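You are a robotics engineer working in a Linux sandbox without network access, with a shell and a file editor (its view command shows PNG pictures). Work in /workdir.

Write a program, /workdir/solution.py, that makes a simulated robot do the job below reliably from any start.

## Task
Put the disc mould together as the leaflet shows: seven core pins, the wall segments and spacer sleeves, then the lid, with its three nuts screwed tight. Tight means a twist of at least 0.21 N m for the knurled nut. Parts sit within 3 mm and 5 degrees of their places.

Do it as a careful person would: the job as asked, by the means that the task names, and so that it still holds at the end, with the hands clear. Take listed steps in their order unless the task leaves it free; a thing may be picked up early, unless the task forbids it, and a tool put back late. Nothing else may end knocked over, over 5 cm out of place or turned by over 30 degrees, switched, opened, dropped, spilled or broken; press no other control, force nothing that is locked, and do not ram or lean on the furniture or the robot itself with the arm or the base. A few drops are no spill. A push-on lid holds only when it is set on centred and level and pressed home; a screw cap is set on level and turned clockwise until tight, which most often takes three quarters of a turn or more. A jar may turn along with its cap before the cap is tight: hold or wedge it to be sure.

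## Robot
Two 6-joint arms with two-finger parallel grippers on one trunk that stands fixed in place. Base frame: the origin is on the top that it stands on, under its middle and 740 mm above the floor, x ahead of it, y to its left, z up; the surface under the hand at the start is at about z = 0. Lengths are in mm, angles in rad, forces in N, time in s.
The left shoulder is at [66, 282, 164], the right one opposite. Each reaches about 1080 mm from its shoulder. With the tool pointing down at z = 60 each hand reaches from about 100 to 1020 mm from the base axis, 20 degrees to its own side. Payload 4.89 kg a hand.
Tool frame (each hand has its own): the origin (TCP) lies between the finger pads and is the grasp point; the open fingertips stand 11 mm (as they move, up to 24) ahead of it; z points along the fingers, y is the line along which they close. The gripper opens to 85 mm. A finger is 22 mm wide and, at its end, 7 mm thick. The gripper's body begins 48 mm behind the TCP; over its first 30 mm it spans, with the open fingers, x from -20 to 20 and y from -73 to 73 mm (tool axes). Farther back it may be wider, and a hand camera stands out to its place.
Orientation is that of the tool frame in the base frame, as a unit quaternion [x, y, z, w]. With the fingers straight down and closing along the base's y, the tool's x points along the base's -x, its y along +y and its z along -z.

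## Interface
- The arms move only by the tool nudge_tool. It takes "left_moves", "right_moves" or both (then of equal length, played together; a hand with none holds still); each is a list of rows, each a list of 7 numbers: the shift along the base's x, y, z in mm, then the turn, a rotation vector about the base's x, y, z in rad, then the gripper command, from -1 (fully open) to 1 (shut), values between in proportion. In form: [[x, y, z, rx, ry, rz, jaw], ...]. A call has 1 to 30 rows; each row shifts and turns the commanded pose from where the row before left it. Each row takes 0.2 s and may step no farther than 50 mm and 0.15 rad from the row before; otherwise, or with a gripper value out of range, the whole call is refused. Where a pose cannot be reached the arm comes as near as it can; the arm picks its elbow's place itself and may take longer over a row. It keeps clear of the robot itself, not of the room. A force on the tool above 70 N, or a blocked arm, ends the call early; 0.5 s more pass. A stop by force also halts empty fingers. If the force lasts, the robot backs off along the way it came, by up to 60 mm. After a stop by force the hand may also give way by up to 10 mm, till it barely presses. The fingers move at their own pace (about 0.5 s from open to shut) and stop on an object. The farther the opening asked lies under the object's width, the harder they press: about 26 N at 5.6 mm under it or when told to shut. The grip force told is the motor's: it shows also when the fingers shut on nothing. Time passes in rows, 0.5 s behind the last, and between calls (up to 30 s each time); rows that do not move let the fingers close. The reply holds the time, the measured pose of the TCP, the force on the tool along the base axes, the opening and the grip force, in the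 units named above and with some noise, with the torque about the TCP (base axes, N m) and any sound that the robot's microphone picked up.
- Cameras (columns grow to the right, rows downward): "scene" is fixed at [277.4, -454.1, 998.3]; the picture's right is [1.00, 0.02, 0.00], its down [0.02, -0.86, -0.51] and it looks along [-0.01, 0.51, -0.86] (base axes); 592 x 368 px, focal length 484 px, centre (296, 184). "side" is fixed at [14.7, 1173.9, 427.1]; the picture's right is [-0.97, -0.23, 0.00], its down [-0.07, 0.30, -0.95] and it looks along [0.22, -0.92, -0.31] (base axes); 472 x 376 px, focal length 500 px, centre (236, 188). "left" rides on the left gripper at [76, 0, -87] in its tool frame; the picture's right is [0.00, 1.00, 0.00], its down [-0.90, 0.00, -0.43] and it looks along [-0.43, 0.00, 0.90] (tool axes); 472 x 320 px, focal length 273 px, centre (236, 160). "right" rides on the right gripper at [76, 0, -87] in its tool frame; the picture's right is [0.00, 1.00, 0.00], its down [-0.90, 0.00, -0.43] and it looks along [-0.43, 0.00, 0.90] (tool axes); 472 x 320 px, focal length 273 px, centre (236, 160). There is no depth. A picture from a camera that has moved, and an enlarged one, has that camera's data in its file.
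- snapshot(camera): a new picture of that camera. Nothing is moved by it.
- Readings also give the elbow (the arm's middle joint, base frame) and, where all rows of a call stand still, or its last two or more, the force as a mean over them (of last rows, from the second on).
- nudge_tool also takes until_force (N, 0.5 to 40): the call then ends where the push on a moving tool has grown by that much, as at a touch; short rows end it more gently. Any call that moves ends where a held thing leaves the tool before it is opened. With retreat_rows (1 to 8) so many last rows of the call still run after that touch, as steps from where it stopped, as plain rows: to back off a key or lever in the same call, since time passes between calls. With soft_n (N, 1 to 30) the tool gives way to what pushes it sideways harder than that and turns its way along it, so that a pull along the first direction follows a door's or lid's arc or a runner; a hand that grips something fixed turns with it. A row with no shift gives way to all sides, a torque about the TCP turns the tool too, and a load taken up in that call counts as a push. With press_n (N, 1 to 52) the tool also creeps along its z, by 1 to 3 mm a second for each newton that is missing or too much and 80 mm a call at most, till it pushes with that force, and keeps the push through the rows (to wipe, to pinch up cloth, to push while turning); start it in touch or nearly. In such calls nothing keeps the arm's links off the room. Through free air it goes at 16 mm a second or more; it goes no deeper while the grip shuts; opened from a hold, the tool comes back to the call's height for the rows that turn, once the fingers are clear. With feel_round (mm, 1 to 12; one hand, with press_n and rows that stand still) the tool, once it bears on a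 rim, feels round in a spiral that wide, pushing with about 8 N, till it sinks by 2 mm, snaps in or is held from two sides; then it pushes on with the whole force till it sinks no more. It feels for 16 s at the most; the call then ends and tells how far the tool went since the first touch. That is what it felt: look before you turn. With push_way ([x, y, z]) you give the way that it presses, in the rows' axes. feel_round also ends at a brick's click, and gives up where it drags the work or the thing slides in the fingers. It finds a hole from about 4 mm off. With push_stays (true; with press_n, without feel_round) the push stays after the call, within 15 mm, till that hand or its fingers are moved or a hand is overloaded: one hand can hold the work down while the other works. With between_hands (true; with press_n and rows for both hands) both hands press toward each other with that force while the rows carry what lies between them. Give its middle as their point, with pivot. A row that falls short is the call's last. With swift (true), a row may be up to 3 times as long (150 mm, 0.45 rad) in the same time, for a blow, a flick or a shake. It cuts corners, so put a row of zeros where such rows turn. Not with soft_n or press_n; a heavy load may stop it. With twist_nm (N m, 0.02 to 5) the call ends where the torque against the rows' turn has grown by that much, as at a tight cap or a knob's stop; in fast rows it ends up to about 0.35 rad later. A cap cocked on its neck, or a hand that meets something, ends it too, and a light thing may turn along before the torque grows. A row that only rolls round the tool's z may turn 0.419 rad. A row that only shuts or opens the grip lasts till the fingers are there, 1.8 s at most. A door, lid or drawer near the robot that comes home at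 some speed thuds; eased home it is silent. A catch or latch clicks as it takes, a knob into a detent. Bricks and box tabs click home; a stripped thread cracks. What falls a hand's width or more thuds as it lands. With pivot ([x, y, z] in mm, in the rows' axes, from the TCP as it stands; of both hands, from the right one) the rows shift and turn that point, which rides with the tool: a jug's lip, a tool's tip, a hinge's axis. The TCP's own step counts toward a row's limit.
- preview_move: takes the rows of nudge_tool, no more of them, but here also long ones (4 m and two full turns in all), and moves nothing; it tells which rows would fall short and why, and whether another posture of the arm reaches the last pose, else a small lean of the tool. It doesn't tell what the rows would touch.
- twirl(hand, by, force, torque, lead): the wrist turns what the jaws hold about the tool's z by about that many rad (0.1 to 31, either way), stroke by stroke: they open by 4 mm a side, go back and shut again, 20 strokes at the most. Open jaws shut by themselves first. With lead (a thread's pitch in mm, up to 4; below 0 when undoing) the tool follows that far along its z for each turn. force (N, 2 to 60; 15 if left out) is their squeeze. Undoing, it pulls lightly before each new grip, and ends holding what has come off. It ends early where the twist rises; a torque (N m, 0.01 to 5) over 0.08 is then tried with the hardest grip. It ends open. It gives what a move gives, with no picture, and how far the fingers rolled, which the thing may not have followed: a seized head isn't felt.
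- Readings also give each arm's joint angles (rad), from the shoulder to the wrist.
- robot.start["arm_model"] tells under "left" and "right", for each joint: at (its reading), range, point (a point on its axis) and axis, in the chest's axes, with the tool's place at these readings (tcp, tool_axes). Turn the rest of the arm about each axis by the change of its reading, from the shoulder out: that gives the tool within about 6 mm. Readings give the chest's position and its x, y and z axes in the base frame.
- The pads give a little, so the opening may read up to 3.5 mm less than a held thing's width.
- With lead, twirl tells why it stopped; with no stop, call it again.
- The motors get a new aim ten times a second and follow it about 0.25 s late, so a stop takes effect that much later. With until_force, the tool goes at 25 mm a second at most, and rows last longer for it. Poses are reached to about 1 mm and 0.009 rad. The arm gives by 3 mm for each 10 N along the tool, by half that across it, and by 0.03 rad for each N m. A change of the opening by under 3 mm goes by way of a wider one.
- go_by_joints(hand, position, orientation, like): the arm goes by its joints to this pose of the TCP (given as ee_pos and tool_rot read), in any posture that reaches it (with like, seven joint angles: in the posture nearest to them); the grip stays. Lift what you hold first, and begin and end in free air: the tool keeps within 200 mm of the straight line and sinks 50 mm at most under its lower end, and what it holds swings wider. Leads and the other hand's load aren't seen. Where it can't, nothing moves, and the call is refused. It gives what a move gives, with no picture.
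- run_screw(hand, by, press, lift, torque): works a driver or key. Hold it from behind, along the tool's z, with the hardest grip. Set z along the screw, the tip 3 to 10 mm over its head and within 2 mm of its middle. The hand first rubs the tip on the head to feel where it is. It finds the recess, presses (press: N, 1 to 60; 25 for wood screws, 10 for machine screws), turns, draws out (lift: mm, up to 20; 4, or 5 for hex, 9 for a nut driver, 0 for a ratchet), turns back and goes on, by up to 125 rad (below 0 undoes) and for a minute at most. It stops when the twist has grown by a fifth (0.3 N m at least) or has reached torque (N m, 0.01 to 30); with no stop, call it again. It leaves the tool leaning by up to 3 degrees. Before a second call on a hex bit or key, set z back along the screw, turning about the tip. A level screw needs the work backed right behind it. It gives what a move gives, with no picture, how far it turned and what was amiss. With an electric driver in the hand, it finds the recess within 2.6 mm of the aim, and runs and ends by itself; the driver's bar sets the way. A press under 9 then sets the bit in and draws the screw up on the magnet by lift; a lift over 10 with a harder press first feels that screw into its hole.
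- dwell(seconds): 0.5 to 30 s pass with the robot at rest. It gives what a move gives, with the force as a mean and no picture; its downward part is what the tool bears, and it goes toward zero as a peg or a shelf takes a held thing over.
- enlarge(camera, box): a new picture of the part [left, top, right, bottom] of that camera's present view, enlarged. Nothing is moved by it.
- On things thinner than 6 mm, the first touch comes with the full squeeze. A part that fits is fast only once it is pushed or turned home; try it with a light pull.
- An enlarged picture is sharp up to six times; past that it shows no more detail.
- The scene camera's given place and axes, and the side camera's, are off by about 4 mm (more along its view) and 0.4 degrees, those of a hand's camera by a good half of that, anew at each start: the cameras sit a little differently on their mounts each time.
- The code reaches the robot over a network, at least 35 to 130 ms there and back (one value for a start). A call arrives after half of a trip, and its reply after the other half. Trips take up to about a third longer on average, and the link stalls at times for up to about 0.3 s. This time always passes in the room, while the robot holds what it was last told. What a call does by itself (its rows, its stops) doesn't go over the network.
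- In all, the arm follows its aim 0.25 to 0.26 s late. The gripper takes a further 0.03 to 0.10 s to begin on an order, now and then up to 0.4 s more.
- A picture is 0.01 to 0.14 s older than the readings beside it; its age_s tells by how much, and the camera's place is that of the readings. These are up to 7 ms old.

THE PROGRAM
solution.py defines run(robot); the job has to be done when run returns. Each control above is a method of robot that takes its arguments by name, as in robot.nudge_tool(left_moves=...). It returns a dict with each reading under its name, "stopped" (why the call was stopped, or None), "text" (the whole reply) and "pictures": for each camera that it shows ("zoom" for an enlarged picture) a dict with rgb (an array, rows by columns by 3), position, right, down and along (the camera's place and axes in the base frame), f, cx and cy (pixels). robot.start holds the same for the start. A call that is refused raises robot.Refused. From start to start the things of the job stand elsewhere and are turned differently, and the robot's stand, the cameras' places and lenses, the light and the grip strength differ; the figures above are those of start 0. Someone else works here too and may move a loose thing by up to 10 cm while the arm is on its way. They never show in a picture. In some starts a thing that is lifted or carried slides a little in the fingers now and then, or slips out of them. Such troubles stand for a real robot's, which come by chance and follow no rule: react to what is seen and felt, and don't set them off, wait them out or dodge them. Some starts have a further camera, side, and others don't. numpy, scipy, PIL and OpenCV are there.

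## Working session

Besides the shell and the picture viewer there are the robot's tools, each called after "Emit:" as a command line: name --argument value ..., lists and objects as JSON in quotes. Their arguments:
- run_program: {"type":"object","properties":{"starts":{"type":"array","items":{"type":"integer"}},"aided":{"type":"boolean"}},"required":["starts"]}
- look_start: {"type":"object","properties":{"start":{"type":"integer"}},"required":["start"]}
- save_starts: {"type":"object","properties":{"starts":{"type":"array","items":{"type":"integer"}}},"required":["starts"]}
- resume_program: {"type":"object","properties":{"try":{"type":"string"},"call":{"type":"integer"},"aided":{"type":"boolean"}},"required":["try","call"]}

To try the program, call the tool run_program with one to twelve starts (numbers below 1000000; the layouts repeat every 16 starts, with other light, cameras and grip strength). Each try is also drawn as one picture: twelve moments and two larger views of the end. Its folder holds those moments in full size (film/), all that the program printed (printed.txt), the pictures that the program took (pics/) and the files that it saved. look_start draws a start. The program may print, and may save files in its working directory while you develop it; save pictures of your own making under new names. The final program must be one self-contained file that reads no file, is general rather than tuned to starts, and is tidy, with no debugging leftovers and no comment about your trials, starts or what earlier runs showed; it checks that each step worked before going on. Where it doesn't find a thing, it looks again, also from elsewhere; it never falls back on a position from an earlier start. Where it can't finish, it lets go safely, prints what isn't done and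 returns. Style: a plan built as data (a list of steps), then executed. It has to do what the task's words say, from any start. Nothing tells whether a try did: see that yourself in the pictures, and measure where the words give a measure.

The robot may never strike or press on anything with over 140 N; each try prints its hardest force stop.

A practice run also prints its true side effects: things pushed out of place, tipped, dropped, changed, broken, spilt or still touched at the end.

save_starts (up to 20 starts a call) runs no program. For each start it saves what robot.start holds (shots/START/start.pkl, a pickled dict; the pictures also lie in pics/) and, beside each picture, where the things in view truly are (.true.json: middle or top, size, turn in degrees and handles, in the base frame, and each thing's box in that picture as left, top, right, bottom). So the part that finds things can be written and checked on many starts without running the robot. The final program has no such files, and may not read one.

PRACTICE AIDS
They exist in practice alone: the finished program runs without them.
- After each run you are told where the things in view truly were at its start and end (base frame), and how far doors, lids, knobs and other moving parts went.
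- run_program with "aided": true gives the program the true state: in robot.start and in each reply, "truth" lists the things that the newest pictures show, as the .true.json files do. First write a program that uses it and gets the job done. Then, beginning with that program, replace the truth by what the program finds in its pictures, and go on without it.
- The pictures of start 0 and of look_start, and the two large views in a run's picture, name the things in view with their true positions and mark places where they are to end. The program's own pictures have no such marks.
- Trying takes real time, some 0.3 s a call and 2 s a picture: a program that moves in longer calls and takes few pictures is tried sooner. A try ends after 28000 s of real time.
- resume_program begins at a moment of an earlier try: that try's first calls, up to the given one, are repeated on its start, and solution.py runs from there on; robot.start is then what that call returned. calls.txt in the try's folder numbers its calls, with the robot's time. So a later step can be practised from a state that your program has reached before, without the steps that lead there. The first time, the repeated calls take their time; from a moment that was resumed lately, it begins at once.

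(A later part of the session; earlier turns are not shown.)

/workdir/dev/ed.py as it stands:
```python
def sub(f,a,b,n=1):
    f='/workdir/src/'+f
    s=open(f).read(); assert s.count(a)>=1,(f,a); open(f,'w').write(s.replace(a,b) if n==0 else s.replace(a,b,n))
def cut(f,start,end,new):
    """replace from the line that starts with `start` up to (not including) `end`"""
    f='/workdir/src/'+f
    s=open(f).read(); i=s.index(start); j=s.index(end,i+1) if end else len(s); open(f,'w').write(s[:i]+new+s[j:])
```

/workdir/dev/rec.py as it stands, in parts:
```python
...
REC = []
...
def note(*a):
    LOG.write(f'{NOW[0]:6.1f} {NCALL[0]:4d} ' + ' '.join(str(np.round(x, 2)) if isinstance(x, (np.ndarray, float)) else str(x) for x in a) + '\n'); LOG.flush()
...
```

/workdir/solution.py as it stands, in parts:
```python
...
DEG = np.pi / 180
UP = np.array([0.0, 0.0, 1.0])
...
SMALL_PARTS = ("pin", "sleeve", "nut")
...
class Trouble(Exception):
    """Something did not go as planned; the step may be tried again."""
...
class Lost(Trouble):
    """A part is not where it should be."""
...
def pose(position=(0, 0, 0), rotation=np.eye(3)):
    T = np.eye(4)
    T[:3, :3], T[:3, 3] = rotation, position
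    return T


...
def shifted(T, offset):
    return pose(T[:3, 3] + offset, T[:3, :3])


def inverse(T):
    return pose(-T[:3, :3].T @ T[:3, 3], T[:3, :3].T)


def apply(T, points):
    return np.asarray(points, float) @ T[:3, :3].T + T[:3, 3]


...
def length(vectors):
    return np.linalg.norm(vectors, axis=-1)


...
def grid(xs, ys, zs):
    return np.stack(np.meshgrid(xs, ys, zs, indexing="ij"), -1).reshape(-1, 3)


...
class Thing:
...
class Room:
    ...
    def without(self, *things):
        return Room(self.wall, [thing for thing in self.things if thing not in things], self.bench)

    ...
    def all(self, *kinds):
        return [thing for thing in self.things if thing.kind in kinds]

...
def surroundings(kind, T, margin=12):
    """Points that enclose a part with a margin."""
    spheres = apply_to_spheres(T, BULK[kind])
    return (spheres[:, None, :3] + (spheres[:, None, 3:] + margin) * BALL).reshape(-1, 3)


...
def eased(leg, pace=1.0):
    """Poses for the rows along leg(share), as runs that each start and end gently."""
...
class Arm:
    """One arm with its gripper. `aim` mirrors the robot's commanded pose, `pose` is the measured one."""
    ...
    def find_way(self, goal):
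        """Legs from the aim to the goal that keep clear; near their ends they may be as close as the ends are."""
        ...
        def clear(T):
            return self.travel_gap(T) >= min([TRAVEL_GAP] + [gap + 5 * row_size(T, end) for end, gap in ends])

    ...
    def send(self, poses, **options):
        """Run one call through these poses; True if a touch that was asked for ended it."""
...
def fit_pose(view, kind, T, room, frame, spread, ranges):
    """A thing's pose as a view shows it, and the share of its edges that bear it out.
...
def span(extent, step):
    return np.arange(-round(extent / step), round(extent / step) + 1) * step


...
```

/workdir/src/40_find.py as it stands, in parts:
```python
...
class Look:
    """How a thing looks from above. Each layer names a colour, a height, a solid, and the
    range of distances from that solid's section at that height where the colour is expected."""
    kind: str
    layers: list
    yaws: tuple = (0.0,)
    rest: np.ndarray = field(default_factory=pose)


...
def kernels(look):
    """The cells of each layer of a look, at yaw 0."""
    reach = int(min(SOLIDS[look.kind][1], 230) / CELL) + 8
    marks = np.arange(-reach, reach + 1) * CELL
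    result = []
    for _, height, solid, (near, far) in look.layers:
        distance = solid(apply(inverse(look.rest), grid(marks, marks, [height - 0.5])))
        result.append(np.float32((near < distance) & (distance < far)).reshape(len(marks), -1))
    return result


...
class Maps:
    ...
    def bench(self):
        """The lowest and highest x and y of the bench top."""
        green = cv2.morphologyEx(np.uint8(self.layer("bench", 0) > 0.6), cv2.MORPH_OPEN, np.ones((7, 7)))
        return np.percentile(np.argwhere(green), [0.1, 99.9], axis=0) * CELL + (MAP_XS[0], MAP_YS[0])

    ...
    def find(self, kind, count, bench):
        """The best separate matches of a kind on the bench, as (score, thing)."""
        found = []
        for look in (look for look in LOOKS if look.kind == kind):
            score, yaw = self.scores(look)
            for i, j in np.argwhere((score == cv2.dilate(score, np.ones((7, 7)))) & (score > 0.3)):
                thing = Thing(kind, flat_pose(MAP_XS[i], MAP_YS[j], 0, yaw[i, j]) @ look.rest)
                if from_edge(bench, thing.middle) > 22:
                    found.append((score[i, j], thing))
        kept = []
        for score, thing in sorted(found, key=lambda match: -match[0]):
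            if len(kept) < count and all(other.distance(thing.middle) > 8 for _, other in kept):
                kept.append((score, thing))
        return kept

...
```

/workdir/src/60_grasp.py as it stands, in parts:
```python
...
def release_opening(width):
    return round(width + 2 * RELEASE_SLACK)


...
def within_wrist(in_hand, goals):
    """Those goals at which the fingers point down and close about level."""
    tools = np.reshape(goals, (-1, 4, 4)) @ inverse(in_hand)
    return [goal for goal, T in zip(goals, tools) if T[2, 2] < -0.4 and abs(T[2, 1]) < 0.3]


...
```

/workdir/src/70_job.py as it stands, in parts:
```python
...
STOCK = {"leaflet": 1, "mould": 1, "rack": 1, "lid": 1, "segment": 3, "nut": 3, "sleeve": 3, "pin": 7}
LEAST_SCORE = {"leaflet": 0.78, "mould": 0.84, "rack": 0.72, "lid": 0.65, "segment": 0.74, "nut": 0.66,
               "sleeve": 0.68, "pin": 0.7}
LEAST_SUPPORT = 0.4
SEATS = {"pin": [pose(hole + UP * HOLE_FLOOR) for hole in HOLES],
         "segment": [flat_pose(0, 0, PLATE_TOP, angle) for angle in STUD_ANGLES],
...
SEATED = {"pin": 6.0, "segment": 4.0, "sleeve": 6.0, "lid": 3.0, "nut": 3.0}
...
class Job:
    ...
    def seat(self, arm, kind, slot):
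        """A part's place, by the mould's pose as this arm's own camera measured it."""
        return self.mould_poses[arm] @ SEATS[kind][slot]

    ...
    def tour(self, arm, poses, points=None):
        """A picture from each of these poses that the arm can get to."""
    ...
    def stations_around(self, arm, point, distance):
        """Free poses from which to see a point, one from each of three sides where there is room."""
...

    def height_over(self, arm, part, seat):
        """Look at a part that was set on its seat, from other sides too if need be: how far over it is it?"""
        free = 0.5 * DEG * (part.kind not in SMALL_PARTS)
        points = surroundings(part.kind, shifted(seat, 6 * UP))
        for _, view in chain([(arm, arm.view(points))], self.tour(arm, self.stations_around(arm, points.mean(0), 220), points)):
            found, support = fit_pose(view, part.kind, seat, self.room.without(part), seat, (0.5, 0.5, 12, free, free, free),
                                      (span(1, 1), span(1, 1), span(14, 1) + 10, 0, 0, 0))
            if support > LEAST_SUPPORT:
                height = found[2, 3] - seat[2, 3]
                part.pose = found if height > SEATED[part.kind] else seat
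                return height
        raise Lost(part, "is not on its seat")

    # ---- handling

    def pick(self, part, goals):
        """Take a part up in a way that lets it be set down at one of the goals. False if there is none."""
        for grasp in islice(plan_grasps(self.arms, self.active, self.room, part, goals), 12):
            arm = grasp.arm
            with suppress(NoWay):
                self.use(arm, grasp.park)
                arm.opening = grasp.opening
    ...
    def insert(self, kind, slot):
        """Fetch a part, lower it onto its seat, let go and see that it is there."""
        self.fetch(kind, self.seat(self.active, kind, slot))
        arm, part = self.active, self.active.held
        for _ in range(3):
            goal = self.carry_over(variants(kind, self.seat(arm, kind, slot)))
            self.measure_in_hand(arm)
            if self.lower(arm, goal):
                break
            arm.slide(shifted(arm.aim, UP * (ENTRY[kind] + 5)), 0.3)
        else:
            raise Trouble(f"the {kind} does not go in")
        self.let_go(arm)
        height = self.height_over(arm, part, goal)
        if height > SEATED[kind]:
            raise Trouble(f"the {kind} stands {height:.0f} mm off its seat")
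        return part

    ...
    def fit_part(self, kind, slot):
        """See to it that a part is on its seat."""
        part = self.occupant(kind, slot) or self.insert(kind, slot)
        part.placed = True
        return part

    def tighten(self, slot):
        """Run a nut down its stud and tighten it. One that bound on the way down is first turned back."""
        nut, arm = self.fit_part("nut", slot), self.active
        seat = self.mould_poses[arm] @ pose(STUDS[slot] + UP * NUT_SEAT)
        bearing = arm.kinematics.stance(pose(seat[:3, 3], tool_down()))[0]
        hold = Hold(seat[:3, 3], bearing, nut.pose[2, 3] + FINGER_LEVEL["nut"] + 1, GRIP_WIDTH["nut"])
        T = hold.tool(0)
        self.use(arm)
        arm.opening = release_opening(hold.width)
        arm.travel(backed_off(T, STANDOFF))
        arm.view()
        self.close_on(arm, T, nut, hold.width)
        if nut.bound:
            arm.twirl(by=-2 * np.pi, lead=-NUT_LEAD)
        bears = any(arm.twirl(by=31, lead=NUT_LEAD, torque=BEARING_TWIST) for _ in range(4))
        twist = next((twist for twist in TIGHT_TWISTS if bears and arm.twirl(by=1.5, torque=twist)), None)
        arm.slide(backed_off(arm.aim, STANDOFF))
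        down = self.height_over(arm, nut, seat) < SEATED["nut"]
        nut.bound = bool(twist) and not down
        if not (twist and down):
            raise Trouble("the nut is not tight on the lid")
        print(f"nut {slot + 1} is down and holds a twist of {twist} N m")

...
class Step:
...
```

```bash
cd /workdir/dev && python - <<'E'
from ed import *
sub('60_grasp.py','''    """Those goals at which the fingers point down and close about level."""
    tools = np.reshape(goals, (-1, 4, 4)) @ inverse(in_hand)
    return [goal for goal, T in zip(goals, tools) if T[2, 2] < -0.4 and abs(T[2, 1]) < 0.3]''',
'''    """Those goals at which the fingers point down, close about level, and keep the camera off the bench."""
    tools = np.reshape(goals, (-1, 4, 4)) @ inverse(in_hand)
    return [goal for goal, T in zip(goals, tools) if T[2, 2] < -0.4 and abs(T[2, 1]) < 0.3 and T[2, 0] > -0.78]''')
cut('70_job.py','    def height_over(self, arm, part, seat):','    # ---- handling','''    def is_seated(self, arm, part, seat):
        """Look at a part that was set on its seat; unless it is plainly down, look from other sides too."""
        free = 0.5 * DEG * (part.kind not in SMALL_PARTS)
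        points, seen = surroundings(part.kind, shifted(seat, 6 * UP)), []
        for _, view in chain([(arm, arm.view(points))], self.tour(arm, self.stations_around(arm, points.mean(0), 220), points)):
            found, support = fit_pose(view, part.kind, seat, self.room.without(part), seat, (0.5, 0.5, 12, free, free, free),
                                      (span(1, 1), span(1, 1), span(14, 1) + 10, 0, 0, 0))
            if support > LEAST_SUPPORT:
                seen.append(found[2, 3] - seat[2, 3])
                if np.median(seen) < SEATED[part.kind]:
                    part.pose = seat
                    return True
        if not seen:
            raise Lost(part, "is not on its seat")
        part.pose = shifted(seat, UP * np.median(seen))
        return False

''')
sub('70_job.py','''        height = self.height_over(arm, part, goal)
        if height > SEATED[kind]:
            raise Trouble(f"the {kind} stands {height:.0f} mm off its seat")
''','''        if not self.is_seated(arm, part, goal):
            raise Trouble(f"the {kind} stands off its seat")
''')
sub('70_job.py','''down = self.height_over(arm, nut, seat) < SEATED["nut"]''','''down = self.is_seated(arm, nut, seat)''')
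sub('70_job.py','LEAST_SUPPORT = 0.4\n','LEAST_SUPPORT = 0.42\n')
sub('70_job.py','''LEAST_SCORE = {"leaflet": 0.78, "mould": 0.84, "rack": 0.72, "lid": 0.65, "segment": 0.74, "nut": 0.66,
               "sleeve": 0.68, "pin": 0.7}''','''LEAST_SCORE = {"leaflet": 0.78, "mould": 0.84, "rack": 0.72, "lid": 0.65, "segment": 0.74, "nut": 0.66, "sleeve": 0.68}''')
sub('40_find.py','    rest: np.ndarray = field(default_factory=pose)\n','')
sub('40_find.py','solid(apply(inverse(look.rest), grid(marks, marks, [height - 0.5])))','solid(grid(marks, marks, [height - 0.5]))')
sub('40_find.py',' @ look.rest)',')')
E
cd /workdir; cat > dev/t_chaos2.py <<'E'


# ---- dev: deliberate drops over the mould
import random
DROPS = []
_travel2 = Arm.travel
def _drop_travel(arm, goal):
    import inspect
    if not (arm.held and arm.held.kind in DROPS and [f.function for f in inspect.stack()[1:3]] == ['carry_over', 'insert']):
        return _travel2(arm, goal)
    DROPS.remove(arm.held.kind)
    poses = [T for leg in arm.find_way(goal) for run in eased(leg) for T in run]
    mould = arm.room.all('mould')[0].pose[:3, 3]
    reach = {'segment': 150, 'lid': 200}.get(arm.held.kind, 125)
    inside = [i for i, T in enumerate(poses) if length((Thing(arm.held.kind, T @ arm.in_hand).middle - mould)[:2]) < reach]
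    stop = random.choice(inside or [len(poses) - 1])
    for i in range(0, stop + 1, 25): arm.send(poses[i:min(i + 25, stop + 1)])
    part, arm.held = arm.held, None
    part.pose = shifted(part.pose, (arm.pose[:3, 3] - part.middle) * (1, 1, 0))
    note('DROP', part.kind, arm.pose[:3, 3] - mould, 'to go', length(arm.pose[:3, 3] - goal[:3, 3]))
    arm.opening = release_opening(arm.grip_width); arm.send([arm.aim]); arm.send([shifted(arm.aim, UP * 10 * i) for i in (1, 2, 3, 3)])
    arm.view(); REC[-1]['dropped'] = part.kind
    raise Lost(part, 'was dropped on purpose')
Arm.travel = _drop_travel
def dropped_fit(job, kind, slot, armed):
    if armed: DROPS.append(kind); armed.clear()
    job.fit_part(kind, slot)
def choose(job):
    seed = int(abs(job.robot.start['right_contact_force'][0] * 1e3 + job.room.wall * 77)); random.seed(seed)
    m = job.mould_poses[job.active][:2, 3]
    key = (round(m[0] / 10) * 10, round(m[1] / 50) * 50)
    MODE[0] = {(380, 200): 'segment', (330, -50): 'pin', (380, 100): 'sleeve', (330, 0): 'lid', (380, 0): 'segment', (380, -200): 'pin', (380, -100): 'sleeve', (380, 150): 'lid'}[key]
    note('MODE', MODE[0])
MODE = [None]
def maybe(job, kind, slot, armed):
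    order = ['pin', 'segment', 'sleeve', 'lid', 'nut']
    if order.index(kind) >= order.index(MODE[0]) and (kind != 'pin' or slot in (2, 4, 6)) and (kind != 'nut' or slot < 2): dropped_fit(job, kind, slot, armed)
    else: job.fit_part(kind, slot)
PLAN = PLAN[:2] + [Step('choose', choose)] + [Step(f'fit {k} {s + 1}', maybe, (k, s, [1]), 4) for k in ('pin', 'segment', 'sleeve', 'lid', 'nut') for s in range(STOCK[k] - (k == 'nut'))]
E
dev/build.sh dev/rec.py dev/t_chaos2.py; grep -n "height_over" solution.py
```

```text
(no output)
```

Emit:
run_program --starts '[0,1,2,3,5,7,9,10,11,12,17,15]' --aided true

```text
start 0: the program ran to its end; ended at 822 s after 486 calls; force stops 0; side effects: none; picture: runs/019_start0/film.png
truly, at the start (base frame, mm): core pin middle [255.0, 14.0, 32.0], turned 90.0 degrees; core pin middle [255.0, -24.0, 32.0], turned 90.0 degrees; core pin middle [255.0, -62.0, 32.0], turned 90.0 degrees; core pin middle [255.0, -100.0, 32.0], turned 90.0 degrees; core pin middle [255.0, -138.0, 32.0], turned 90.0 degrees; core pin middle [255.0, -176.0, 32.0], turned 90.0 degrees; core pin middle [255.0, -214.0, 32.0], turned 90.0 degrees; wall segment middle [380.0, -49.0, 18.0], turned 139.0 degrees; spacer sleeve middle [193.0, -12.0, 18.0], turned 31.0 degrees; wall segment middle [108.0, -125.0, 18.0], turned 63.0 degrees; spacer sleeve middle [401.0, -186.0, 18.0], turned -110.0 degrees; wall segment middle [555.0, -137.0, 18.0], turned 136.0 degrees; spacer sleeve middle [519.0, 103.0, 18.0], turned -46.0 degrees; mould lid middle [409.0, 453.0, 19.0], turned 92.0 degrees; knurled nut middle [233.0, 99.0, 8.0], turned 102.0 degrees; knurled nut middle [214.0, 301.0, 8.0], turned -180.0 degrees
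truly, at the end (base frame, mm): core pin middle [380.0, 200.0, 31.0], turned 90.0 degrees; core pin middle [413.0, 219.0, 31.0], turned 90.0 degrees; core pin middle [380.0, 238.0, 31.0], turned 105.0 degrees; core pin middle [347.0, 219.0, 31.0], turned 105.0 degrees; core pin middle [347.0, 181.0, 31.0], turned 105.0 degrees; core pin middle [380.0, 162.0, 31.0], turned 105.0 degrees; core pin middle [413.0, 181.0, 31.0], turned 132.0 degrees; wall segment middle [444.0, 200.0, 32.0], turned -90.0 degrees; spacer sleeve middle [193.0, -12.0, 18.0], turned 31.0 degrees; wall segment middle [347.0, 145.0, 32.0], turned 149.0 degrees; spacer sleeve middle [401.0, -186.0, 18.0], turned -110.0 degrees; wall segment middle [349.0, 255.0, 32.0], turned 29.0 degrees; spacer sleeve middle [531.0, 97.0, 18.0], turned -28.0 degrees; mould lid middle [409.0, 453.0, 19.0], turned 92.0 degrees; knurled nut middle [233.0, 99.0, 8.0], turned 102.0 degrees; knurled nut middle [214.0, 301.0, 8.0], turned -180.0 degrees
fit pin 7: a pin slipped out of the right hand
fit segment 1: a segment was dropped on purpose
fit segment 2: a segment was dropped on purpose
fit segment 3: a segment was dropped on purpose
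fit segment 3: did not find a loose segment
Not done: fit segment 3, fit sleeve 1, fit sleeve 2, fit sleeve 3, fit lid 1, fit nut 1, fit nut 2

start 1: the program ran to its end; ended at 1364 s after 557 calls; force stops 0; side effects: none; picture: runs/019_start1/film.png
truly, at the start (base frame, mm): core pin middle [205.0, -236.0, 32.0], turned 90.0 degrees; core pin middle [205.0, -274.0, 32.0], turned 90.0 degrees; core pin middle [205.0, -312.0, 32.0], turned 90.0 degrees; core pin middle [205.0, -350.0, 32.0], turned 90.0 degrees; core pin middle [205.0, -388.0, 32.0], turned 90.0 degrees; core pin middle [205.0, -426.0, 32.0], turned 90.0 degrees; core pin middle [205.0, -464.0, 32.0], turned 90.0 degrees; wall segment middle [-10.0, -184.0, 18.0], turned -60.0 degrees; spacer sleeve middle [263.0, -220.0, 18.0], turned -7.0 degrees; wall segment middle [371.0, -349.0, 18.0], turned 138.0 degrees; spacer sleeve middle [289.0, -523.0, 18.0], turned -176.0 degrees; wall segment middle [557.0, -386.0, 18.0], turned -42.0 degrees; spacer sleeve middle [265.0, -277.0, 18.0], turned -128.0 degrees; mould lid middle [380.0, 172.0, 19.0], turned 87.0 degrees; knurled nut middle [111.0, -65.0, 8.0], turned -23.0 degrees; knurled nut middle [72.0, 141.0, 8.0], turned 75.0 degrees
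truly, at the end (base frame, mm): core pin middle [363.0, -31.0, 31.0], turned 90.0 degrees; core pin middle [330.0, -12.0, 31.0], turned 142.0 degrees; core pin middle [297.0, -31.0, 31.0], turned 121.0 degrees; core pin middle [309.0, -87.0, 32.0], turned -151.0 degrees; core pin middle [282.0, -66.0, 32.0], turned -152.0 degrees; core pin middle [330.0, -88.0, 31.0], turned 90.0 degrees; wall segment middle [-10.0, -184.0, 18.0], turned -60.0 degrees; spacer sleeve middle [263.0, -220.0, 18.0], turned -7.0 degrees; wall segment middle [371.0, -349.0, 18.0], turned 138.0 degrees; spacer sleeve middle [289.0, -523.0, 18.0], turned -176.0 degrees; wall segment middle [557.0, -386.0, 18.0], turned -42.0 degrees; spacer sleeve middle [265.0, -277.0, 18.0], turned -128.0 degrees; mould lid middle [380.0, 172.0, 19.0], turned 87.0 degrees; knurled nut middle [72.0, 141.0, 8.0], turned 75.0 degrees
fit pin 3: a pin was dropped on purpose
fit pin 5: a pin was dropped on purpose
fit pin 7: did not find a loose pin
Not done: fit pin 7, fit segment 1, fit segment 2, fit segment 3, fit sleeve 1, fit sleeve 2, fit sleeve 3, fit lid 1, fit nut 1, fit nut 2

start 2: the program ran to its end; ended at 1137 s after 488 calls; force stops 0; side effects: none; picture: runs/019_start2/film.png
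truly, at the start (base frame, mm): core pin middle [255.0, -86.0, 32.0], turned 90.0 degrees; core pin middle [255.0, -124.0, 32.0], turned 90.0 degrees; core pin middle [255.0, -162.0, 32.0], turned 90.0 degrees; core pin middle [255.0, -200.0, 32.0], turned 90.0 degrees; core pin middle [255.0, -238.0, 32.0], turned 90.0 degrees; core pin middle [255.0, -276.0, 32.0], turned 90.0 degrees; core pin middle [255.0, -314.0, 32.0], turned 90.0 degrees; wall segment middle [121.0, -109.0, 18.0], turned 56.0 degrees; spacer sleeve middle [237.0, -403.0, 18.0], turned 46.0 degrees; wall segment middle [382.0, -390.0, 18.0], turned -11.0 degrees; spacer sleeve middle [644.0, -287.0, 18.0], turned 143.0 degrees; wall segment middle [366.0, -205.0, 18.0], turned -60.0 degrees; spacer sleeve middle [310.0, -55.0, 18.0], turned 33.0 degrees; mould lid middle [460.0, 481.0, 19.0], turned 51.0 degrees; knurled nut middle [195.0, 39.0, 8.0], turned -68.0 degrees; knurled nut middle [385.0, 291.0, 8.0], turned -72.0 degrees
truly, at the end (base frame, mm): core pin middle [380.0, 100.0, 31.0], turned 89.0 degrees; core pin middle [413.0, 119.0, 31.0], turned 76.0 degrees; core pin middle [380.0, 138.0, 31.0], turned 92.0 degrees; core pin middle [347.0, 119.0, 31.0], turned 119.0 degrees; core pin middle [347.0, 81.0, 31.0], turned 89.0 degrees; core pin middle [380.0, 62.0, 31.0], turned 103.0 degrees; core pin middle [305.0, -312.0, 6.0], turned 106.0 degrees; wall segment middle [121.0, -109.0, 18.0], turned 56.0 degrees; spacer sleeve middle [237.0, -403.0, 18.0], turned 46.0 degrees; wall segment middle [382.0, -390.0, 18.0], turned -11.0 degrees; spacer sleeve middle [644.0, -287.0, 18.0], turned 143.0 degrees; wall segment middle [366.0, -205.0, 18.0], turned -60.0 degrees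; spacer sleeve middle [310.0, -55.0, 18.0], turned 33.0 degrees; mould lid middle [460.0, 481.0, 19.0], turned 51.0 degrees; knurled nut middle [195.0, 39.0, 8.0], turned -68.0 degrees; knurled nut middle [385.0, 291.0, 8.0], turned -72.0 degrees
fit pin 3: a pin slipped out of the right hand
fit pin 7: a pin slipped out of the right hand
fit pin 7: did not find a loose pin
Not done: fit pin 7, fit segment 1, fit segment 2, fit segment 3, fit sleeve 1, fit sleeve 2, fit sleeve 3, fit lid 1, fit nut 1, fit nut 2

start 3: the program ran to its end; ended at 1074 s after 592 calls; force stops 0; side effects: none; picture: runs/019_start3/film.png
truly, at the start (base frame, mm): core pin middle [205.0, -186.0, 32.0], turned 90.0 degrees; core pin middle [205.0, -224.0, 32.0], turned 90.0 degrees; core pin middle [205.0, -262.0, 32.0], turned 90.0 degrees; wall segment middle [24.0, -205.0, 18.0], turned -92.0 degrees; spacer sleeve middle [283.0, -152.0, 18.0], turned -87.0 degrees; wall segment middle [526.0, -498.0, 18.0], turned -48.0 degrees; spacer sleeve middle [285.0, -283.0, 18.0], turned -48.0 degrees; wall segment middle [410.0, -304.0, 18.0], turned 17.0 degrees; spacer sleeve middle [169.0, -318.0, 18.0], turned 103.0 degrees; mould lid middle [265.0, 384.0, 19.0], turned 90.0 degrees; knurled nut middle [156.0, 131.0, 8.0], turned -8.0 degrees; knurled nut middle [302.0, 178.0, 8.0], turned 39.0 degrees; knurled nut middle [83.0, 115.0, 8.0], turned 174.0 degrees; leaflet middle [581.0, -1.0, 133.0], turned -91.0 degrees
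truly, at the end (base frame, mm): core pin middle [330.0, 0.0, 31.0], turned 90.0 degrees; core pin middle [330.0, 38.0, 31.0], turned -166.0 degrees; core pin middle [297.0, 19.0, 31.0], turned 89.0 degrees; wall segment middle [299.0, 56.0, 32.0], turned 30.0 degrees; spacer sleeve middle [443.0, 0.0, 32.0], turned -124.0 degrees; wall segment middle [297.0, -55.0, 32.0], turned 149.0 degrees; spacer sleeve middle [273.0, 98.0, 32.0], turned 73.0 degrees; wall segment middle [394.0, 0.0, 32.0], turned -90.0 degrees; spacer sleeve middle [273.0, -98.0, 32.0], turned -172.0 degrees; mould lid middle [418.0, -157.0, 33.0], turned 94.0 degrees; knurled nut middle [156.0, 131.0, 8.0], turned -8.0 degrees; knurled nut middle [302.0, 178.0, 8.0], turned 39.0 degrees; knurled nut middle [83.0, 115.0, 8.0], turned 174.0 degrees
fit lid 1: a lid was dropped on purpose
fit lid 1: a lid is not where it was seen
fit lid 1: a lid is not where it was seen
fit lid 1: a lid is not where it was seen
Not done: fit lid 1, fit nut 1, fit nut 2

start 5: the program ran to its end; ended at 834 s after 436 calls; force stops 0; side effects: none; picture: runs/019_start5/film.png
truly, at the start (base frame, mm): core pin middle [255.0, -186.0, 32.0], turned 90.0 degrees; core pin middle [255.0, -224.0, 32.0], turned 90.0 degrees; core pin middle [255.0, -262.0, 32.0], turned 90.0 degrees; core pin middle [255.0, -300.0, 32.0], turned 90.0 degrees; core pin middle [255.0, -338.0, 32.0], turned 90.0 degrees; core pin middle [255.0, -376.0, 32.0], turned 90.0 degrees; core pin middle [255.0, -414.0, 32.0], turned 90.0 degrees; wall segment middle [363.0, -346.0, 18.0], turned -83.0 degrees; spacer sleeve middle [181.0, -374.0, 18.0], turned -30.0 degrees; wall segment middle [105.0, -175.0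, 18.0], turned 63.0 degrees; spacer sleeve middle [452.0, -407.0, 18.0], turned 77.0 degrees; wall segment middle [373.0, -181.0, 18.0], turned 147.0 degrees; spacer sleeve middle [487.0, -145.0, 18.0], turned -124.0 degrees; mould lid middle [301.0, 398.0, 19.0], turned 33.0 degrees; knurled nut middle [156.0, 208.0, 8.0], turned -70.0 degrees; knurled nut middle [336.0, 205.0, 8.0], turned 139.0 degrees
truly, at the end (base frame, mm): core pin middle [380.0, 0.0, 31.0], turned 79.0 degrees; core pin middle [413.0, 19.0, 31.0], turned 75.0 degrees; core pin middle [380.0, 38.0, 31.0], turned 104.0 degrees; core pin middle [347.0, 19.0, 31.0], turned 105.0 degrees; core pin middle [347.0, -19.0, 31.0], turned -150.0 degrees; core pin middle [380.0, -38.0, 31.0], turned 105.0 degrees; core pin middle [413.0, -19.0, 31.0], turned 105.0 degrees; wall segment middle [363.0, -346.0, 18.0], turned -83.0 degrees; spacer sleeve middle [181.0, -374.0, 18.0], turned -30.0 degrees; wall segment middle [539.0, -298.0, 18.0], turned 0.0 degrees; spacer sleeve middle [452.0, -407.0, 18.0], turned 77.0 degrees; wall segment middle [445.0, -7.0, 35.0], turned -97.0 degrees; spacer sleeve middle [487.0, -145.0, 18.0], turned -124.0 degrees; mould lid middle [301.0, 398.0, 19.0], turned 33.0 degrees; knurled nut middle [156.0, 208.0, 8.0], turned -70.0 degrees; knurled nut middle [336.0, 205.0, 8.0], turned 139.0 degrees
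fit segment 1: a segment was dropped on purpose
fit segment 1: the segment does not go in
fit segment 1: the segment does not go in
fit segment 1: the segment does not go in
Not done: fit segment 1, fit segment 2, fit segment 3, fit sleeve 1, fit sleeve 2, fit sleeve 3, fit lid 1, fit nut 1, fit nut 2

start 7: the program ran to its end; ended at 1465 s after 759 calls; force stops 0; side effects: none; picture: runs/019_start7/film.png
truly, at the start (base frame, mm): core pin middle [255.0, -86.0, 32.0], turned 90.0 degrees; core pin middle [255.0, -124.0, 32.0], turned 90.0 degrees; core pin middle [255.0, -162.0, 32.0], turned 90.0 degrees; core pin middle [255.0, -200.0, 32.0], turned 90.0 degrees; core pin middle [255.0, -238.0, 32.0], turned 90.0 degrees; core pin middle [255.0, -276.0, 32.0], turned 90.0 degrees; core pin middle [255.0, -314.0, 32.0], turned 90.0 degrees; wall segment middle [371.0, -377.0, 18.0], turned -37.0 degrees; spacer sleeve middle [320.0, -152.0, 18.0], turned -81.0 degrees; wall segment middle [403.0, -182.0, 18.0], turned -90.0 degrees; spacer sleeve middle [579.0, -188.0, 18.0], turned -35.0 degrees; wall segment middle [486.0, -155.0, 18.0], turned -87.0 degrees; spacer sleeve middle [57.0, -140.0, 18.0], turned -29.0 degrees; mould lid middle [441.0, 469.0, 19.0], turned 164.0 degrees; knurled nut middle [107.0, 183.0, 8.0], turned -125.0 degrees; knurled nut middle [250.0, 208.0, 8.0], turned 153.0 degrees
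truly, at the end (base frame, mm): core pin middle [413.0, 119.0, 31.0], turned 90.0 degrees; core pin middle [380.0, 138.0, 31.0], turned 105.0 degrees; core pin middle [347.0, 119.0, 31.0], turned 105.0 degrees; core pin middle [347.0, 81.0, 31.0], turned 90.0 degrees; core pin middle [380.0, 62.0, 31.0], turned 105.0 degrees; core pin middle [413.0, 81.0, 31.0], turned -150.0 degrees; wall segment middle [348.0, 44.0, 32.0], turned 150.0 degrees; spacer sleeve middle [493.0, 100.0, 32.0], turned -112.0 degrees; wall segment middle [349.0, 156.0, 32.0], turned 30.0 degrees; spacer sleeve middle [323.0, 2.0, 32.0], turned -168.0 degrees; wall segment middle [444.0, 100.0, 32.0], turned -90.0 degrees; spacer sleeve middle [324.0, 198.0, 32.0], turned 59.0 degrees; mould lid middle [371.0, 84.0, 69.0], turned 150.0 degrees; knurled nut middle [107.0, 183.0, 8.0], turned -125.0 degrees; knurled nut middle [250.0, 208.0, 8.0], turned 153.0 degrees; knurled nut middle [191.0, 314.0, 8.0], turned 87.0 degrees
fit sleeve 1: a sleeve was dropped on purpose
fit sleeve 1: a sleeve was not between the fingers
fit sleeve 2: a sleeve was dropped on purpose
fit sleeve 3: a sleeve was dropped on purpose
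fit lid 1: a lid was dropped on purpose
fit lid 1: did not find a loose lid
Not done: fit lid 1, fit nut 1, fit nut 2

start 9: the program ran to its end; ended at 1616 s after 704 calls; force stops 0; side effects: none; picture: runs/019_start9/film.png
truly, at the start (base frame, mm): core pin middle [255.0, -386.0, 32.0], turned 90.0 degrees; core pin middle [255.0, -424.0, 32.0], turned 90.0 degrees; core pin middle [255.0, -462.0, 32.0], turned 90.0 degrees; core pin middle [255.0, -500.0, 32.0], turned 90.0 degrees; core pin middle [255.0, -538.0, 32.0], turned 90.0 degrees; core pin middle [255.0, -576.0, 32.0], turned 90.0 degrees; core pin middle [255.0, -614.0, 32.0], turned 90.0 degrees; wall segment middle [214.0, -147.0, 18.0], turned -105.0 degrees; spacer sleeve middle [47.0, -587.0, 18.0], turned 34.0 degrees; wall segment middle [392.0, -456.0, 18.0], turned 87.0 degrees; spacer sleeve middle [468.0, -646.0, 18.0], turned -126.0 degrees; wall segment middle [637.0, -490.0, 18.0], turned 11.0 degrees; spacer sleeve middle [469.0, -536.0, 18.0], turned -139.0 degrees; mould lid middle [409.0, 118.0, 19.0], turned -105.0 degrees; knurled nut middle [184.0, -393.0, 8.0], turned -117.0 degrees; knurled nut middle [214.0, 154.0, 8.0], turned -25.0 degrees
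truly, at the end (base frame, mm): core pin middle [380.0, -200.0, 31.0], turned 102.0 degrees; core pin middle [413.0, -181.0, 31.0], turned 106.0 degrees; core pin middle [413.0, -219.0, 31.0], turned -14.0 degrees; core pin middle [380.0, -162.0, 31.0], turned -136.0 degrees; core pin middle [347.0, -181.0, 31.0], turned -135.0 degrees; core pin middle [347.0, -219.0, 31.0], turned -168.0 degrees; core pin middle [380.0, -238.0, 31.0], turned 165.0 degrees; wall segment middle [445.0, -200.0, 32.0], turned -90.0 degrees; spacer sleeve middle [47.0, -587.0, 18.0], turned 34.0 degrees; wall segment middle [597.0, -631.0, 18.0], turned 121.0 degrees; spacer sleeve middle [468.0, -646.0, 18.0], turned -126.0 degrees; wall segment middle [453.0, -438.0, 18.0], turned -29.0 degrees; spacer sleeve middle [469.0, -536.0, 18.0], turned -139.0 degrees; mould lid middle [409.0, 118.0, 19.0], turned -105.0 degrees; knurled nut middle [184.0, -393.0, 8.0], turned -117.0 degrees; knurled nut middle [214.0, 154.0, 8.0], turned -25.0 degrees
fit pin 3: a pin was dropped on purpose
fit pin 5: a pin was dropped on purpose
fit pin 7: a pin was dropped on purpose
fit pin 7: a pin slipped out of the right hand
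fit segment 1: a segment was dropped on purpose
fit segment 1: the segment does not go in
fit segment 1: the segment does not go in
fit segment 1: the segment does not go in
Not done: fit segment 1, fit segment 2, fit segment 3, fit sleeve 1, fit sleeve 2, fit sleeve 3, fit lid 1, fit nut 1, fit nut 2

start 10: the program ran to its end; ended at 954 s after 538 calls; force stops 0; side effects: none; picture: runs/019_start10/film.png
truly, at the start (base frame, mm): core pin middle [255.0, -186.0, 32.0], turned 90.0 degrees; core pin middle [255.0, -224.0, 32.0], turned 90.0 degrees; core pin middle [255.0, -262.0, 32.0], turned 90.0 degrees; core pin middle [255.0, -300.0, 32.0], turned 90.0 degrees; core pin middle [255.0, -338.0, 32.0], turned 90.0 degrees; core pin middle [255.0, -376.0, 32.0], turned 90.0 degrees; core pin middle [255.0, -414.0, 32.0], turned 90.0 degrees; wall segment middle [361.0, -470.0, 18.0], turned -26.0 degrees; spacer sleeve middle [185.0, -339.0, 18.0], turned -116.0 degrees; wall segment middle [464.0, -211.0, 18.0], turned -72.0 degrees; spacer sleeve middle [195.0, -413.0, 18.0], turned 16.0 degrees; wall segment middle [550.0, -478.0, 18.0], turned 153.0 degrees; spacer sleeve middle [371.0, -261.0, 18.0], turned 93.0 degrees; mould lid middle [382.0, 332.0, 19.0], turned 16.0 degrees; knurled nut middle [113.0, 113.0, 8.0], turned -51.0 degrees; knurled nut middle [65.0, 200.0, 8.0], turned -56.0 degrees
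truly, at the end (base frame, mm): core pin middle [380.0, 0.0, 31.0], turned 90.0 degrees; core pin middle [413.0, 19.0, 31.0], turned 78.0 degrees; core pin middle [380.0, 38.0, 31.0], turned 105.0 degrees; core pin middle [347.0, 19.0, 31.0], turned 105.0 degrees; core pin middle [347.0, -19.0, 31.0], turned -150.0 degrees; core pin middle [380.0, -38.0, 31.0], turned 105.0 degrees; core pin middle [413.0, -19.0, 31.0], turned 104.0 degrees; wall segment middle [444.0, -10.0, 36.0], turned -100.0 degrees; spacer sleeve middle [185.0, -339.0, 18.0], turned -116.0 degrees; wall segment middle [409.0, -11.0, 44.0], turned -100.0 degrees; spacer sleeve middle [195.0, -413.0, 18.0], turned 16.0 degrees; wall segment middle [323.0, 100.0, 34.0], turned -17.0 degrees; spacer sleeve middle [371.0, -261.0, 18.0], turned 93.0 degrees; mould lid middle [382.0, 332.0, 19.0], turned 16.0 degrees; knurled nut middle [113.0, 113.0, 8.0], turned -51.0 degrees; knurled nut middle [65.0, 200.0, 8.0], turned -56.0 degrees
fit segment 1: a segment was not between the fingers
fit segment 1: a segment was dropped on purpose
fit segment 1: the segment does not go in
fit segment 2: a segment was dropped on purpose
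fit segment 2: did not find a loose segment
Not done: fit segment 2, fit segment 3, fit sleeve 1, fit sleeve 2, fit sleeve 3, fit lid 1, fit nut 1, fit nut 2

start 11: the program ran to its end; ended at 1675 s after 720 calls; force stops 0; side effects: none; picture: runs/019_start11/film.png
truly, at the start (base frame, mm): core pin middle [255.0, -286.0, 32.0], turned 90.0 degrees; core pin middle [255.0, -324.0, 32.0], turned 90.0 degrees; core pin middle [255.0, -362.0, 32.0], turned 90.0 degrees; core pin middle [255.0, -400.0, 32.0], turned 90.0 degrees; wall segment middle [92.0, -175.0, 18.0], turned 97.0 degrees; spacer sleeve middle [407.0, -584.0, 18.0], turned -135.0 degrees; wall segment middle [406.0, -371.0, 18.0], turned -91.0 degrees; spacer sleeve middle [344.0, -443.0, 18.0], turned -117.0 degrees; wall segment middle [524.0, -372.0, 18.0], turned -83.0 degrees; spacer sleeve middle [349.0, -558.0, 18.0], turned -170.0 degrees; mould lid middle [325.0, 202.0, 19.0], turned 91.0 degrees; knurled nut middle [301.0, 47.0, 8.0], turned -98.0 degrees; knurled nut middle [119.0, 23.0, 8.0], turned -27.0 degrees; knurled nut middle [148.0, -41.0, 8.0], turned 160.0 degrees; leaflet middle [614.0, 3.0, 133.0], turned -79.0 degrees
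truly, at the end (base frame, mm): core pin middle [380.0, -100.0, 31.0], turned 165.0 degrees; core pin middle [413.0, -81.0, 31.0], turned 75.0 degrees; core pin middle [380.0, -62.0, 31.0], turned 105.0 degrees; core pin middle [347.0, -81.0, 31.0], turned 105.0 degrees; wall segment middle [348.0, -45.0, 32.0], turned 31.0 degrees; spacer sleeve middle [347.0, -204.0, 32.0], turned -45.0 degrees; wall segment middle [444.0, -99.0, 32.0], turned -89.0 degrees; spacer sleeve middle [493.0, -99.0, 32.0], turned -73.0 degrees; wall segment middle [349.0, -156.0, 32.0], turned 150.0 degrees; spacer sleeve middle [323.0, -2.0, 32.0], turned 49.0 degrees; mould lid middle [531.0, -364.0, 19.0], turned 30.0 degrees; knurled nut middle [540.0, 361.0, 8.0], turned -38.0 degrees; knurled nut middle [119.0, 23.0, 8.0], turned -27.0 degrees; knurled nut middle [538.0, -540.0, 8.0], turned 70.0 degrees
fit segment 2: a segment was not between the fingers
fit sleeve 1: a sleeve was dropped on purpose
fit sleeve 2: a sleeve was dropped on purpose
fit sleeve 3: a sleeve was dropped on purpose
fit sleeve 3: found no way to take a sleeve
fit sleeve 3: found no way to take a sleeve
fit sleeve 3: found no way to take a sleeve
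Not done: fit sleeve 3, fit lid 1, fit nut 1, fit nut 2

start 12: the program ran to its end; ended at 1005 s after 580 calls; force stops 0; side effects: none; picture: runs/019_start12/film.png
truly, at the start (base frame, mm): core pin middle [255.0, -36.0, 32.0], turned 90.0 degrees; core pin middle [255.0, -74.0, 32.0], turned 90.0 degrees; core pin middle [255.0, -112.0, 32.0], turned 90.0 degrees; core pin middle [255.0, -150.0, 32.0], turned 90.0 degrees; core pin middle [255.0, -188.0, 32.0], turned 90.0 degrees; core pin middle [255.0, -226.0, 32.0], turned 90.0 degrees; core pin middle [255.0, -264.0, 32.0], turned 90.0 degrees; wall segment middle [290.0, 11.0, 18.0], turned -2.0 degrees; spacer sleeve middle [570.0, -138.0, 18.0], turned 77.0 degrees; wall segment middle [347.0, -131.0, 18.0], turned -90.0 degrees; spacer sleeve middle [456.0, -53.0, 18.0], turned -54.0 degrees; wall segment middle [385.0, -411.0, 18.0], turned 60.0 degrees; spacer sleeve middle [516.0, -258.0, 18.0], turned 26.0 degrees; mould lid middle [450.0, 533.0, 19.0], turned -20.0 degrees; knurled nut middle [236.0, 270.0, 8.0], turned -47.0 degrees; knurled nut middle [183.0, 176.0, 8.0], turned 160.0 degrees
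truly, at the end (base frame, mm): core pin middle [380.0, 150.0, 31.0], turned 89.0 degrees; core pin middle [413.0, 169.0, 31.0], turned 82.0 degrees; core pin middle [380.0, 188.0, 31.0], turned 104.0 degrees; core pin middle [347.0, 169.0, 31.0], turned 104.0 degrees; core pin middle [347.0, 131.0, 31.0], turned 90.0 degrees; core pin middle [413.0, 131.0, 31.0], turned 149.0 degrees; wall segment middle [444.0, 149.0, 32.0], turned -91.0 degrees; spacer sleeve middle [324.0, 247.0, 32.0], turned -172.0 degrees; wall segment middle [349.0, 206.0, 32.0], turned 29.0 degrees; spacer sleeve middle [493.0, 151.0, 32.0], turned -67.0 degrees; wall segment middle [347.0, 95.0, 32.0], turned 149.0 degrees; spacer sleeve middle [323.0, 53.0, 32.0], turned 68.0 degrees; mould lid middle [460.0, 295.0, 44.0], turned -61.0 degrees; knurled nut middle [236.0, 270.0, 8.0], turned -47.0 degrees; knurled nut middle [183.0, 176.0, 8.0], turned 160.0 degrees; knurled nut middle [139.0, 520.0, 8.0], turned -148.0 degrees
fit lid 1: a lid was dropped on purpose
fit lid 1: a lid is not where it was seen
fit lid 1: a lid is not where it was seen
fit lid 1: a lid is not where it was seen
Not done: fit lid 1, fit nut 1, fit nut 2

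start 17: the program ran to its end; ended at 1206 s after 580 calls; force stops 0; side effects: none; picture: runs/019_start17/film.png
truly, at the start (base frame, mm): core pin middle [205.0, -236.0, 32.0], turned 90.0 degrees; core pin middle [205.0, -274.0, 32.0], turned 90.0 degrees; core pin middle [205.0, -312.0, 32.0], turned 90.0 degrees; core pin middle [205.0, -350.0, 32.0], turned 90.0 degrees; core pin middle [205.0, -388.0, 32.0], turned 90.0 degrees; core pin middle [205.0, -426.0, 32.0], turned 90.0 degrees; core pin middle [205.0, -464.0, 32.0], turned 90.0 degrees; wall segment middle [-10.0, -184.0, 18.0], turned -60.0 degrees; spacer sleeve middle [263.0, -220.0, 18.0], turned -7.0 degrees; wall segment middle [371.0, -349.0, 18.0], turned 138.0 degrees; spacer sleeve middle [289.0, -523.0, 18.0], turned -176.0 degrees; wall segment middle [557.0, -386.0, 18.0], turned -42.0 degrees; spacer sleeve middle [265.0, -277.0, 18.0], turned -128.0 degrees; mould lid middle [380.0, 172.0, 19.0], turned 87.0 degrees; knurled nut middle [111.0, -65.0, 8.0], turned -23.0 degrees; knurled nut middle [72.0, 141.0, 8.0], turned 75.0 degrees
truly, at the end (base frame, mm): core pin middle [330.0, -50.0, 31.0], turned 61.0 degrees; core pin middle [363.0, -31.0, 31.0], turned 89.0 degrees; core pin middle [330.0, -12.0, 31.0], turned 146.0 degrees; core pin middle [297.0, -31.0, 31.0], turned 120.0 degrees; core pin middle [297.0, -69.0, 31.0], turned 98.0 degrees; core pin middle [330.0, -88.0, 31.0], turned -180.0 degrees; core pin middle [363.0, -69.0, 31.0], turned -47.0 degrees; wall segment middle [533.0, 380.0, 18.0], turned 27.0 degrees; spacer sleeve middle [263.0, -220.0, 18.0], turned -7.0 degrees; wall segment middle [412.0, -59.0, 39.0], turned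 -100.0 degrees; spacer sleeve middle [289.0, -523.0, 18.0], turned -176.0 degrees; wall segment middle [471.0, -397.0, 18.0], turned -31.0 degrees; spacer sleeve middle [265.0, -277.0, 18.0], turned -128.0 degrees; mould lid middle [380.0, 172.0, 19.0], turned 87.0 degrees; knurled nut middle [111.0, -65.0, 8.0], turned -23.0 degrees; knurled nut middle [72.0, 141.0, 8.0], turned 75.0 degrees
fit pin 3: a pin was dropped on purpose
fit pin 5: a pin was dropped on purpose
fit pin 7: a pin was dropped on purpose
fit segment 1: a segment was dropped on purpose
fit segment 1: the segment does not go in
fit segment 1: the segment does not go in
fit segment 1: the segment does not go in
Not done: fit segment 1, fit segment 2, fit segment 3, fit sleeve 1, fit sleeve 2, fit sleeve 3, fit lid 1, fit nut 1, fit nut 2

start 15: the program ran to its end; ended at 755 s after 434 calls; force stops 0; side effects: none; picture: runs/019_start15/film.png
truly, at the start (base frame, mm): core pin middle [255.0, -186.0, 32.0], turned 90.0 degrees; core pin middle [255.0, -224.0, 32.0], turned 90.0 degrees; core pin middle [255.0, -262.0, 32.0], turned 90.0 degrees; core pin middle [255.0, -300.0, 32.0], turned 90.0 degrees; core pin middle [255.0, -338.0, 32.0], turned 90.0 degrees; core pin middle [255.0, -376.0, 32.0], turned 90.0 degrees; core pin middle [255.0, -414.0, 32.0], turned 90.0 degrees; wall segment middle [392.0, -288.0, 18.0], turned -92.0 degrees; spacer sleeve middle [490.0, -283.0, 18.0], turned 106.0 degrees; wall segment middle [105.0, -123.0, 18.0], turned -69.0 degrees; spacer sleeve middle [177.0, -258.0, 18.0], turned 38.0 degrees; wall segment middle [568.0, -352.0, 18.0], turned 103.0 degrees; spacer sleeve middle [347.0, -437.0, 18.0], turned -54.0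 degrees; mould lid middle [472.0, 403.0, 19.0], turned 177.0 degrees; knurled nut middle [439.0, 198.0, 8.0], turned 52.0 degrees; knurled nut middle [183.0, 128.0, 8.0], turned -151.0 degrees
truly, at the end (base frame, mm): core pin middle [380.0, 0.0, 31.0], turned 90.0 degrees; core pin middle [413.0, 19.0, 31.0], turned 90.0 degrees; core pin middle [380.0, 38.0, 31.0], turned 105.0 degrees; core pin middle [347.0, 19.0, 31.0], turned -165.0 degrees; core pin middle [347.0, -19.0, 31.0], turned -150.0 degrees; core pin middle [380.0, -38.0, 31.0], turned 104.0 degrees; core pin middle [413.0, -19.0, 31.0], turned 104.0 degrees; wall segment middle [487.0, -460.0, 18.0], turned -177.0 degrees; spacer sleeve middle [490.0, -283.0, 18.0], turned 106.0 degrees; wall segment middle [463.0, 1.0, 39.0], turned -87.0 degrees; spacer sleeve middle [177.0, -258.0, 18.0], turned 38.0 degrees; wall segment middle [577.0, -321.0, 18.0], turned -176.0 degrees; spacer sleeve middle [347.0, -437.0, 18.0], turned -54.0 degrees; mould lid middle [472.0, 403.0, 19.0], turned 177.0 degrees; knurled nut middle [439.0, 198.0, 8.0], turned 52.0 degrees; knurled nut middle [183.0, 128.0, 8.0], turned -151.0 degrees
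fit segment 1: a segment was dropped on purpose
fit segment 1: the segment does not go in
fit segment 1: the segment does not go in
fit segment 1: the segment does not go in
Not done: fit segment 1, fit segment 2, fit segment 3, fit sleeve 1, fit sleeve 2, fit sleeve 3, fit lid 1, fit nut 1, fit nut 2
```

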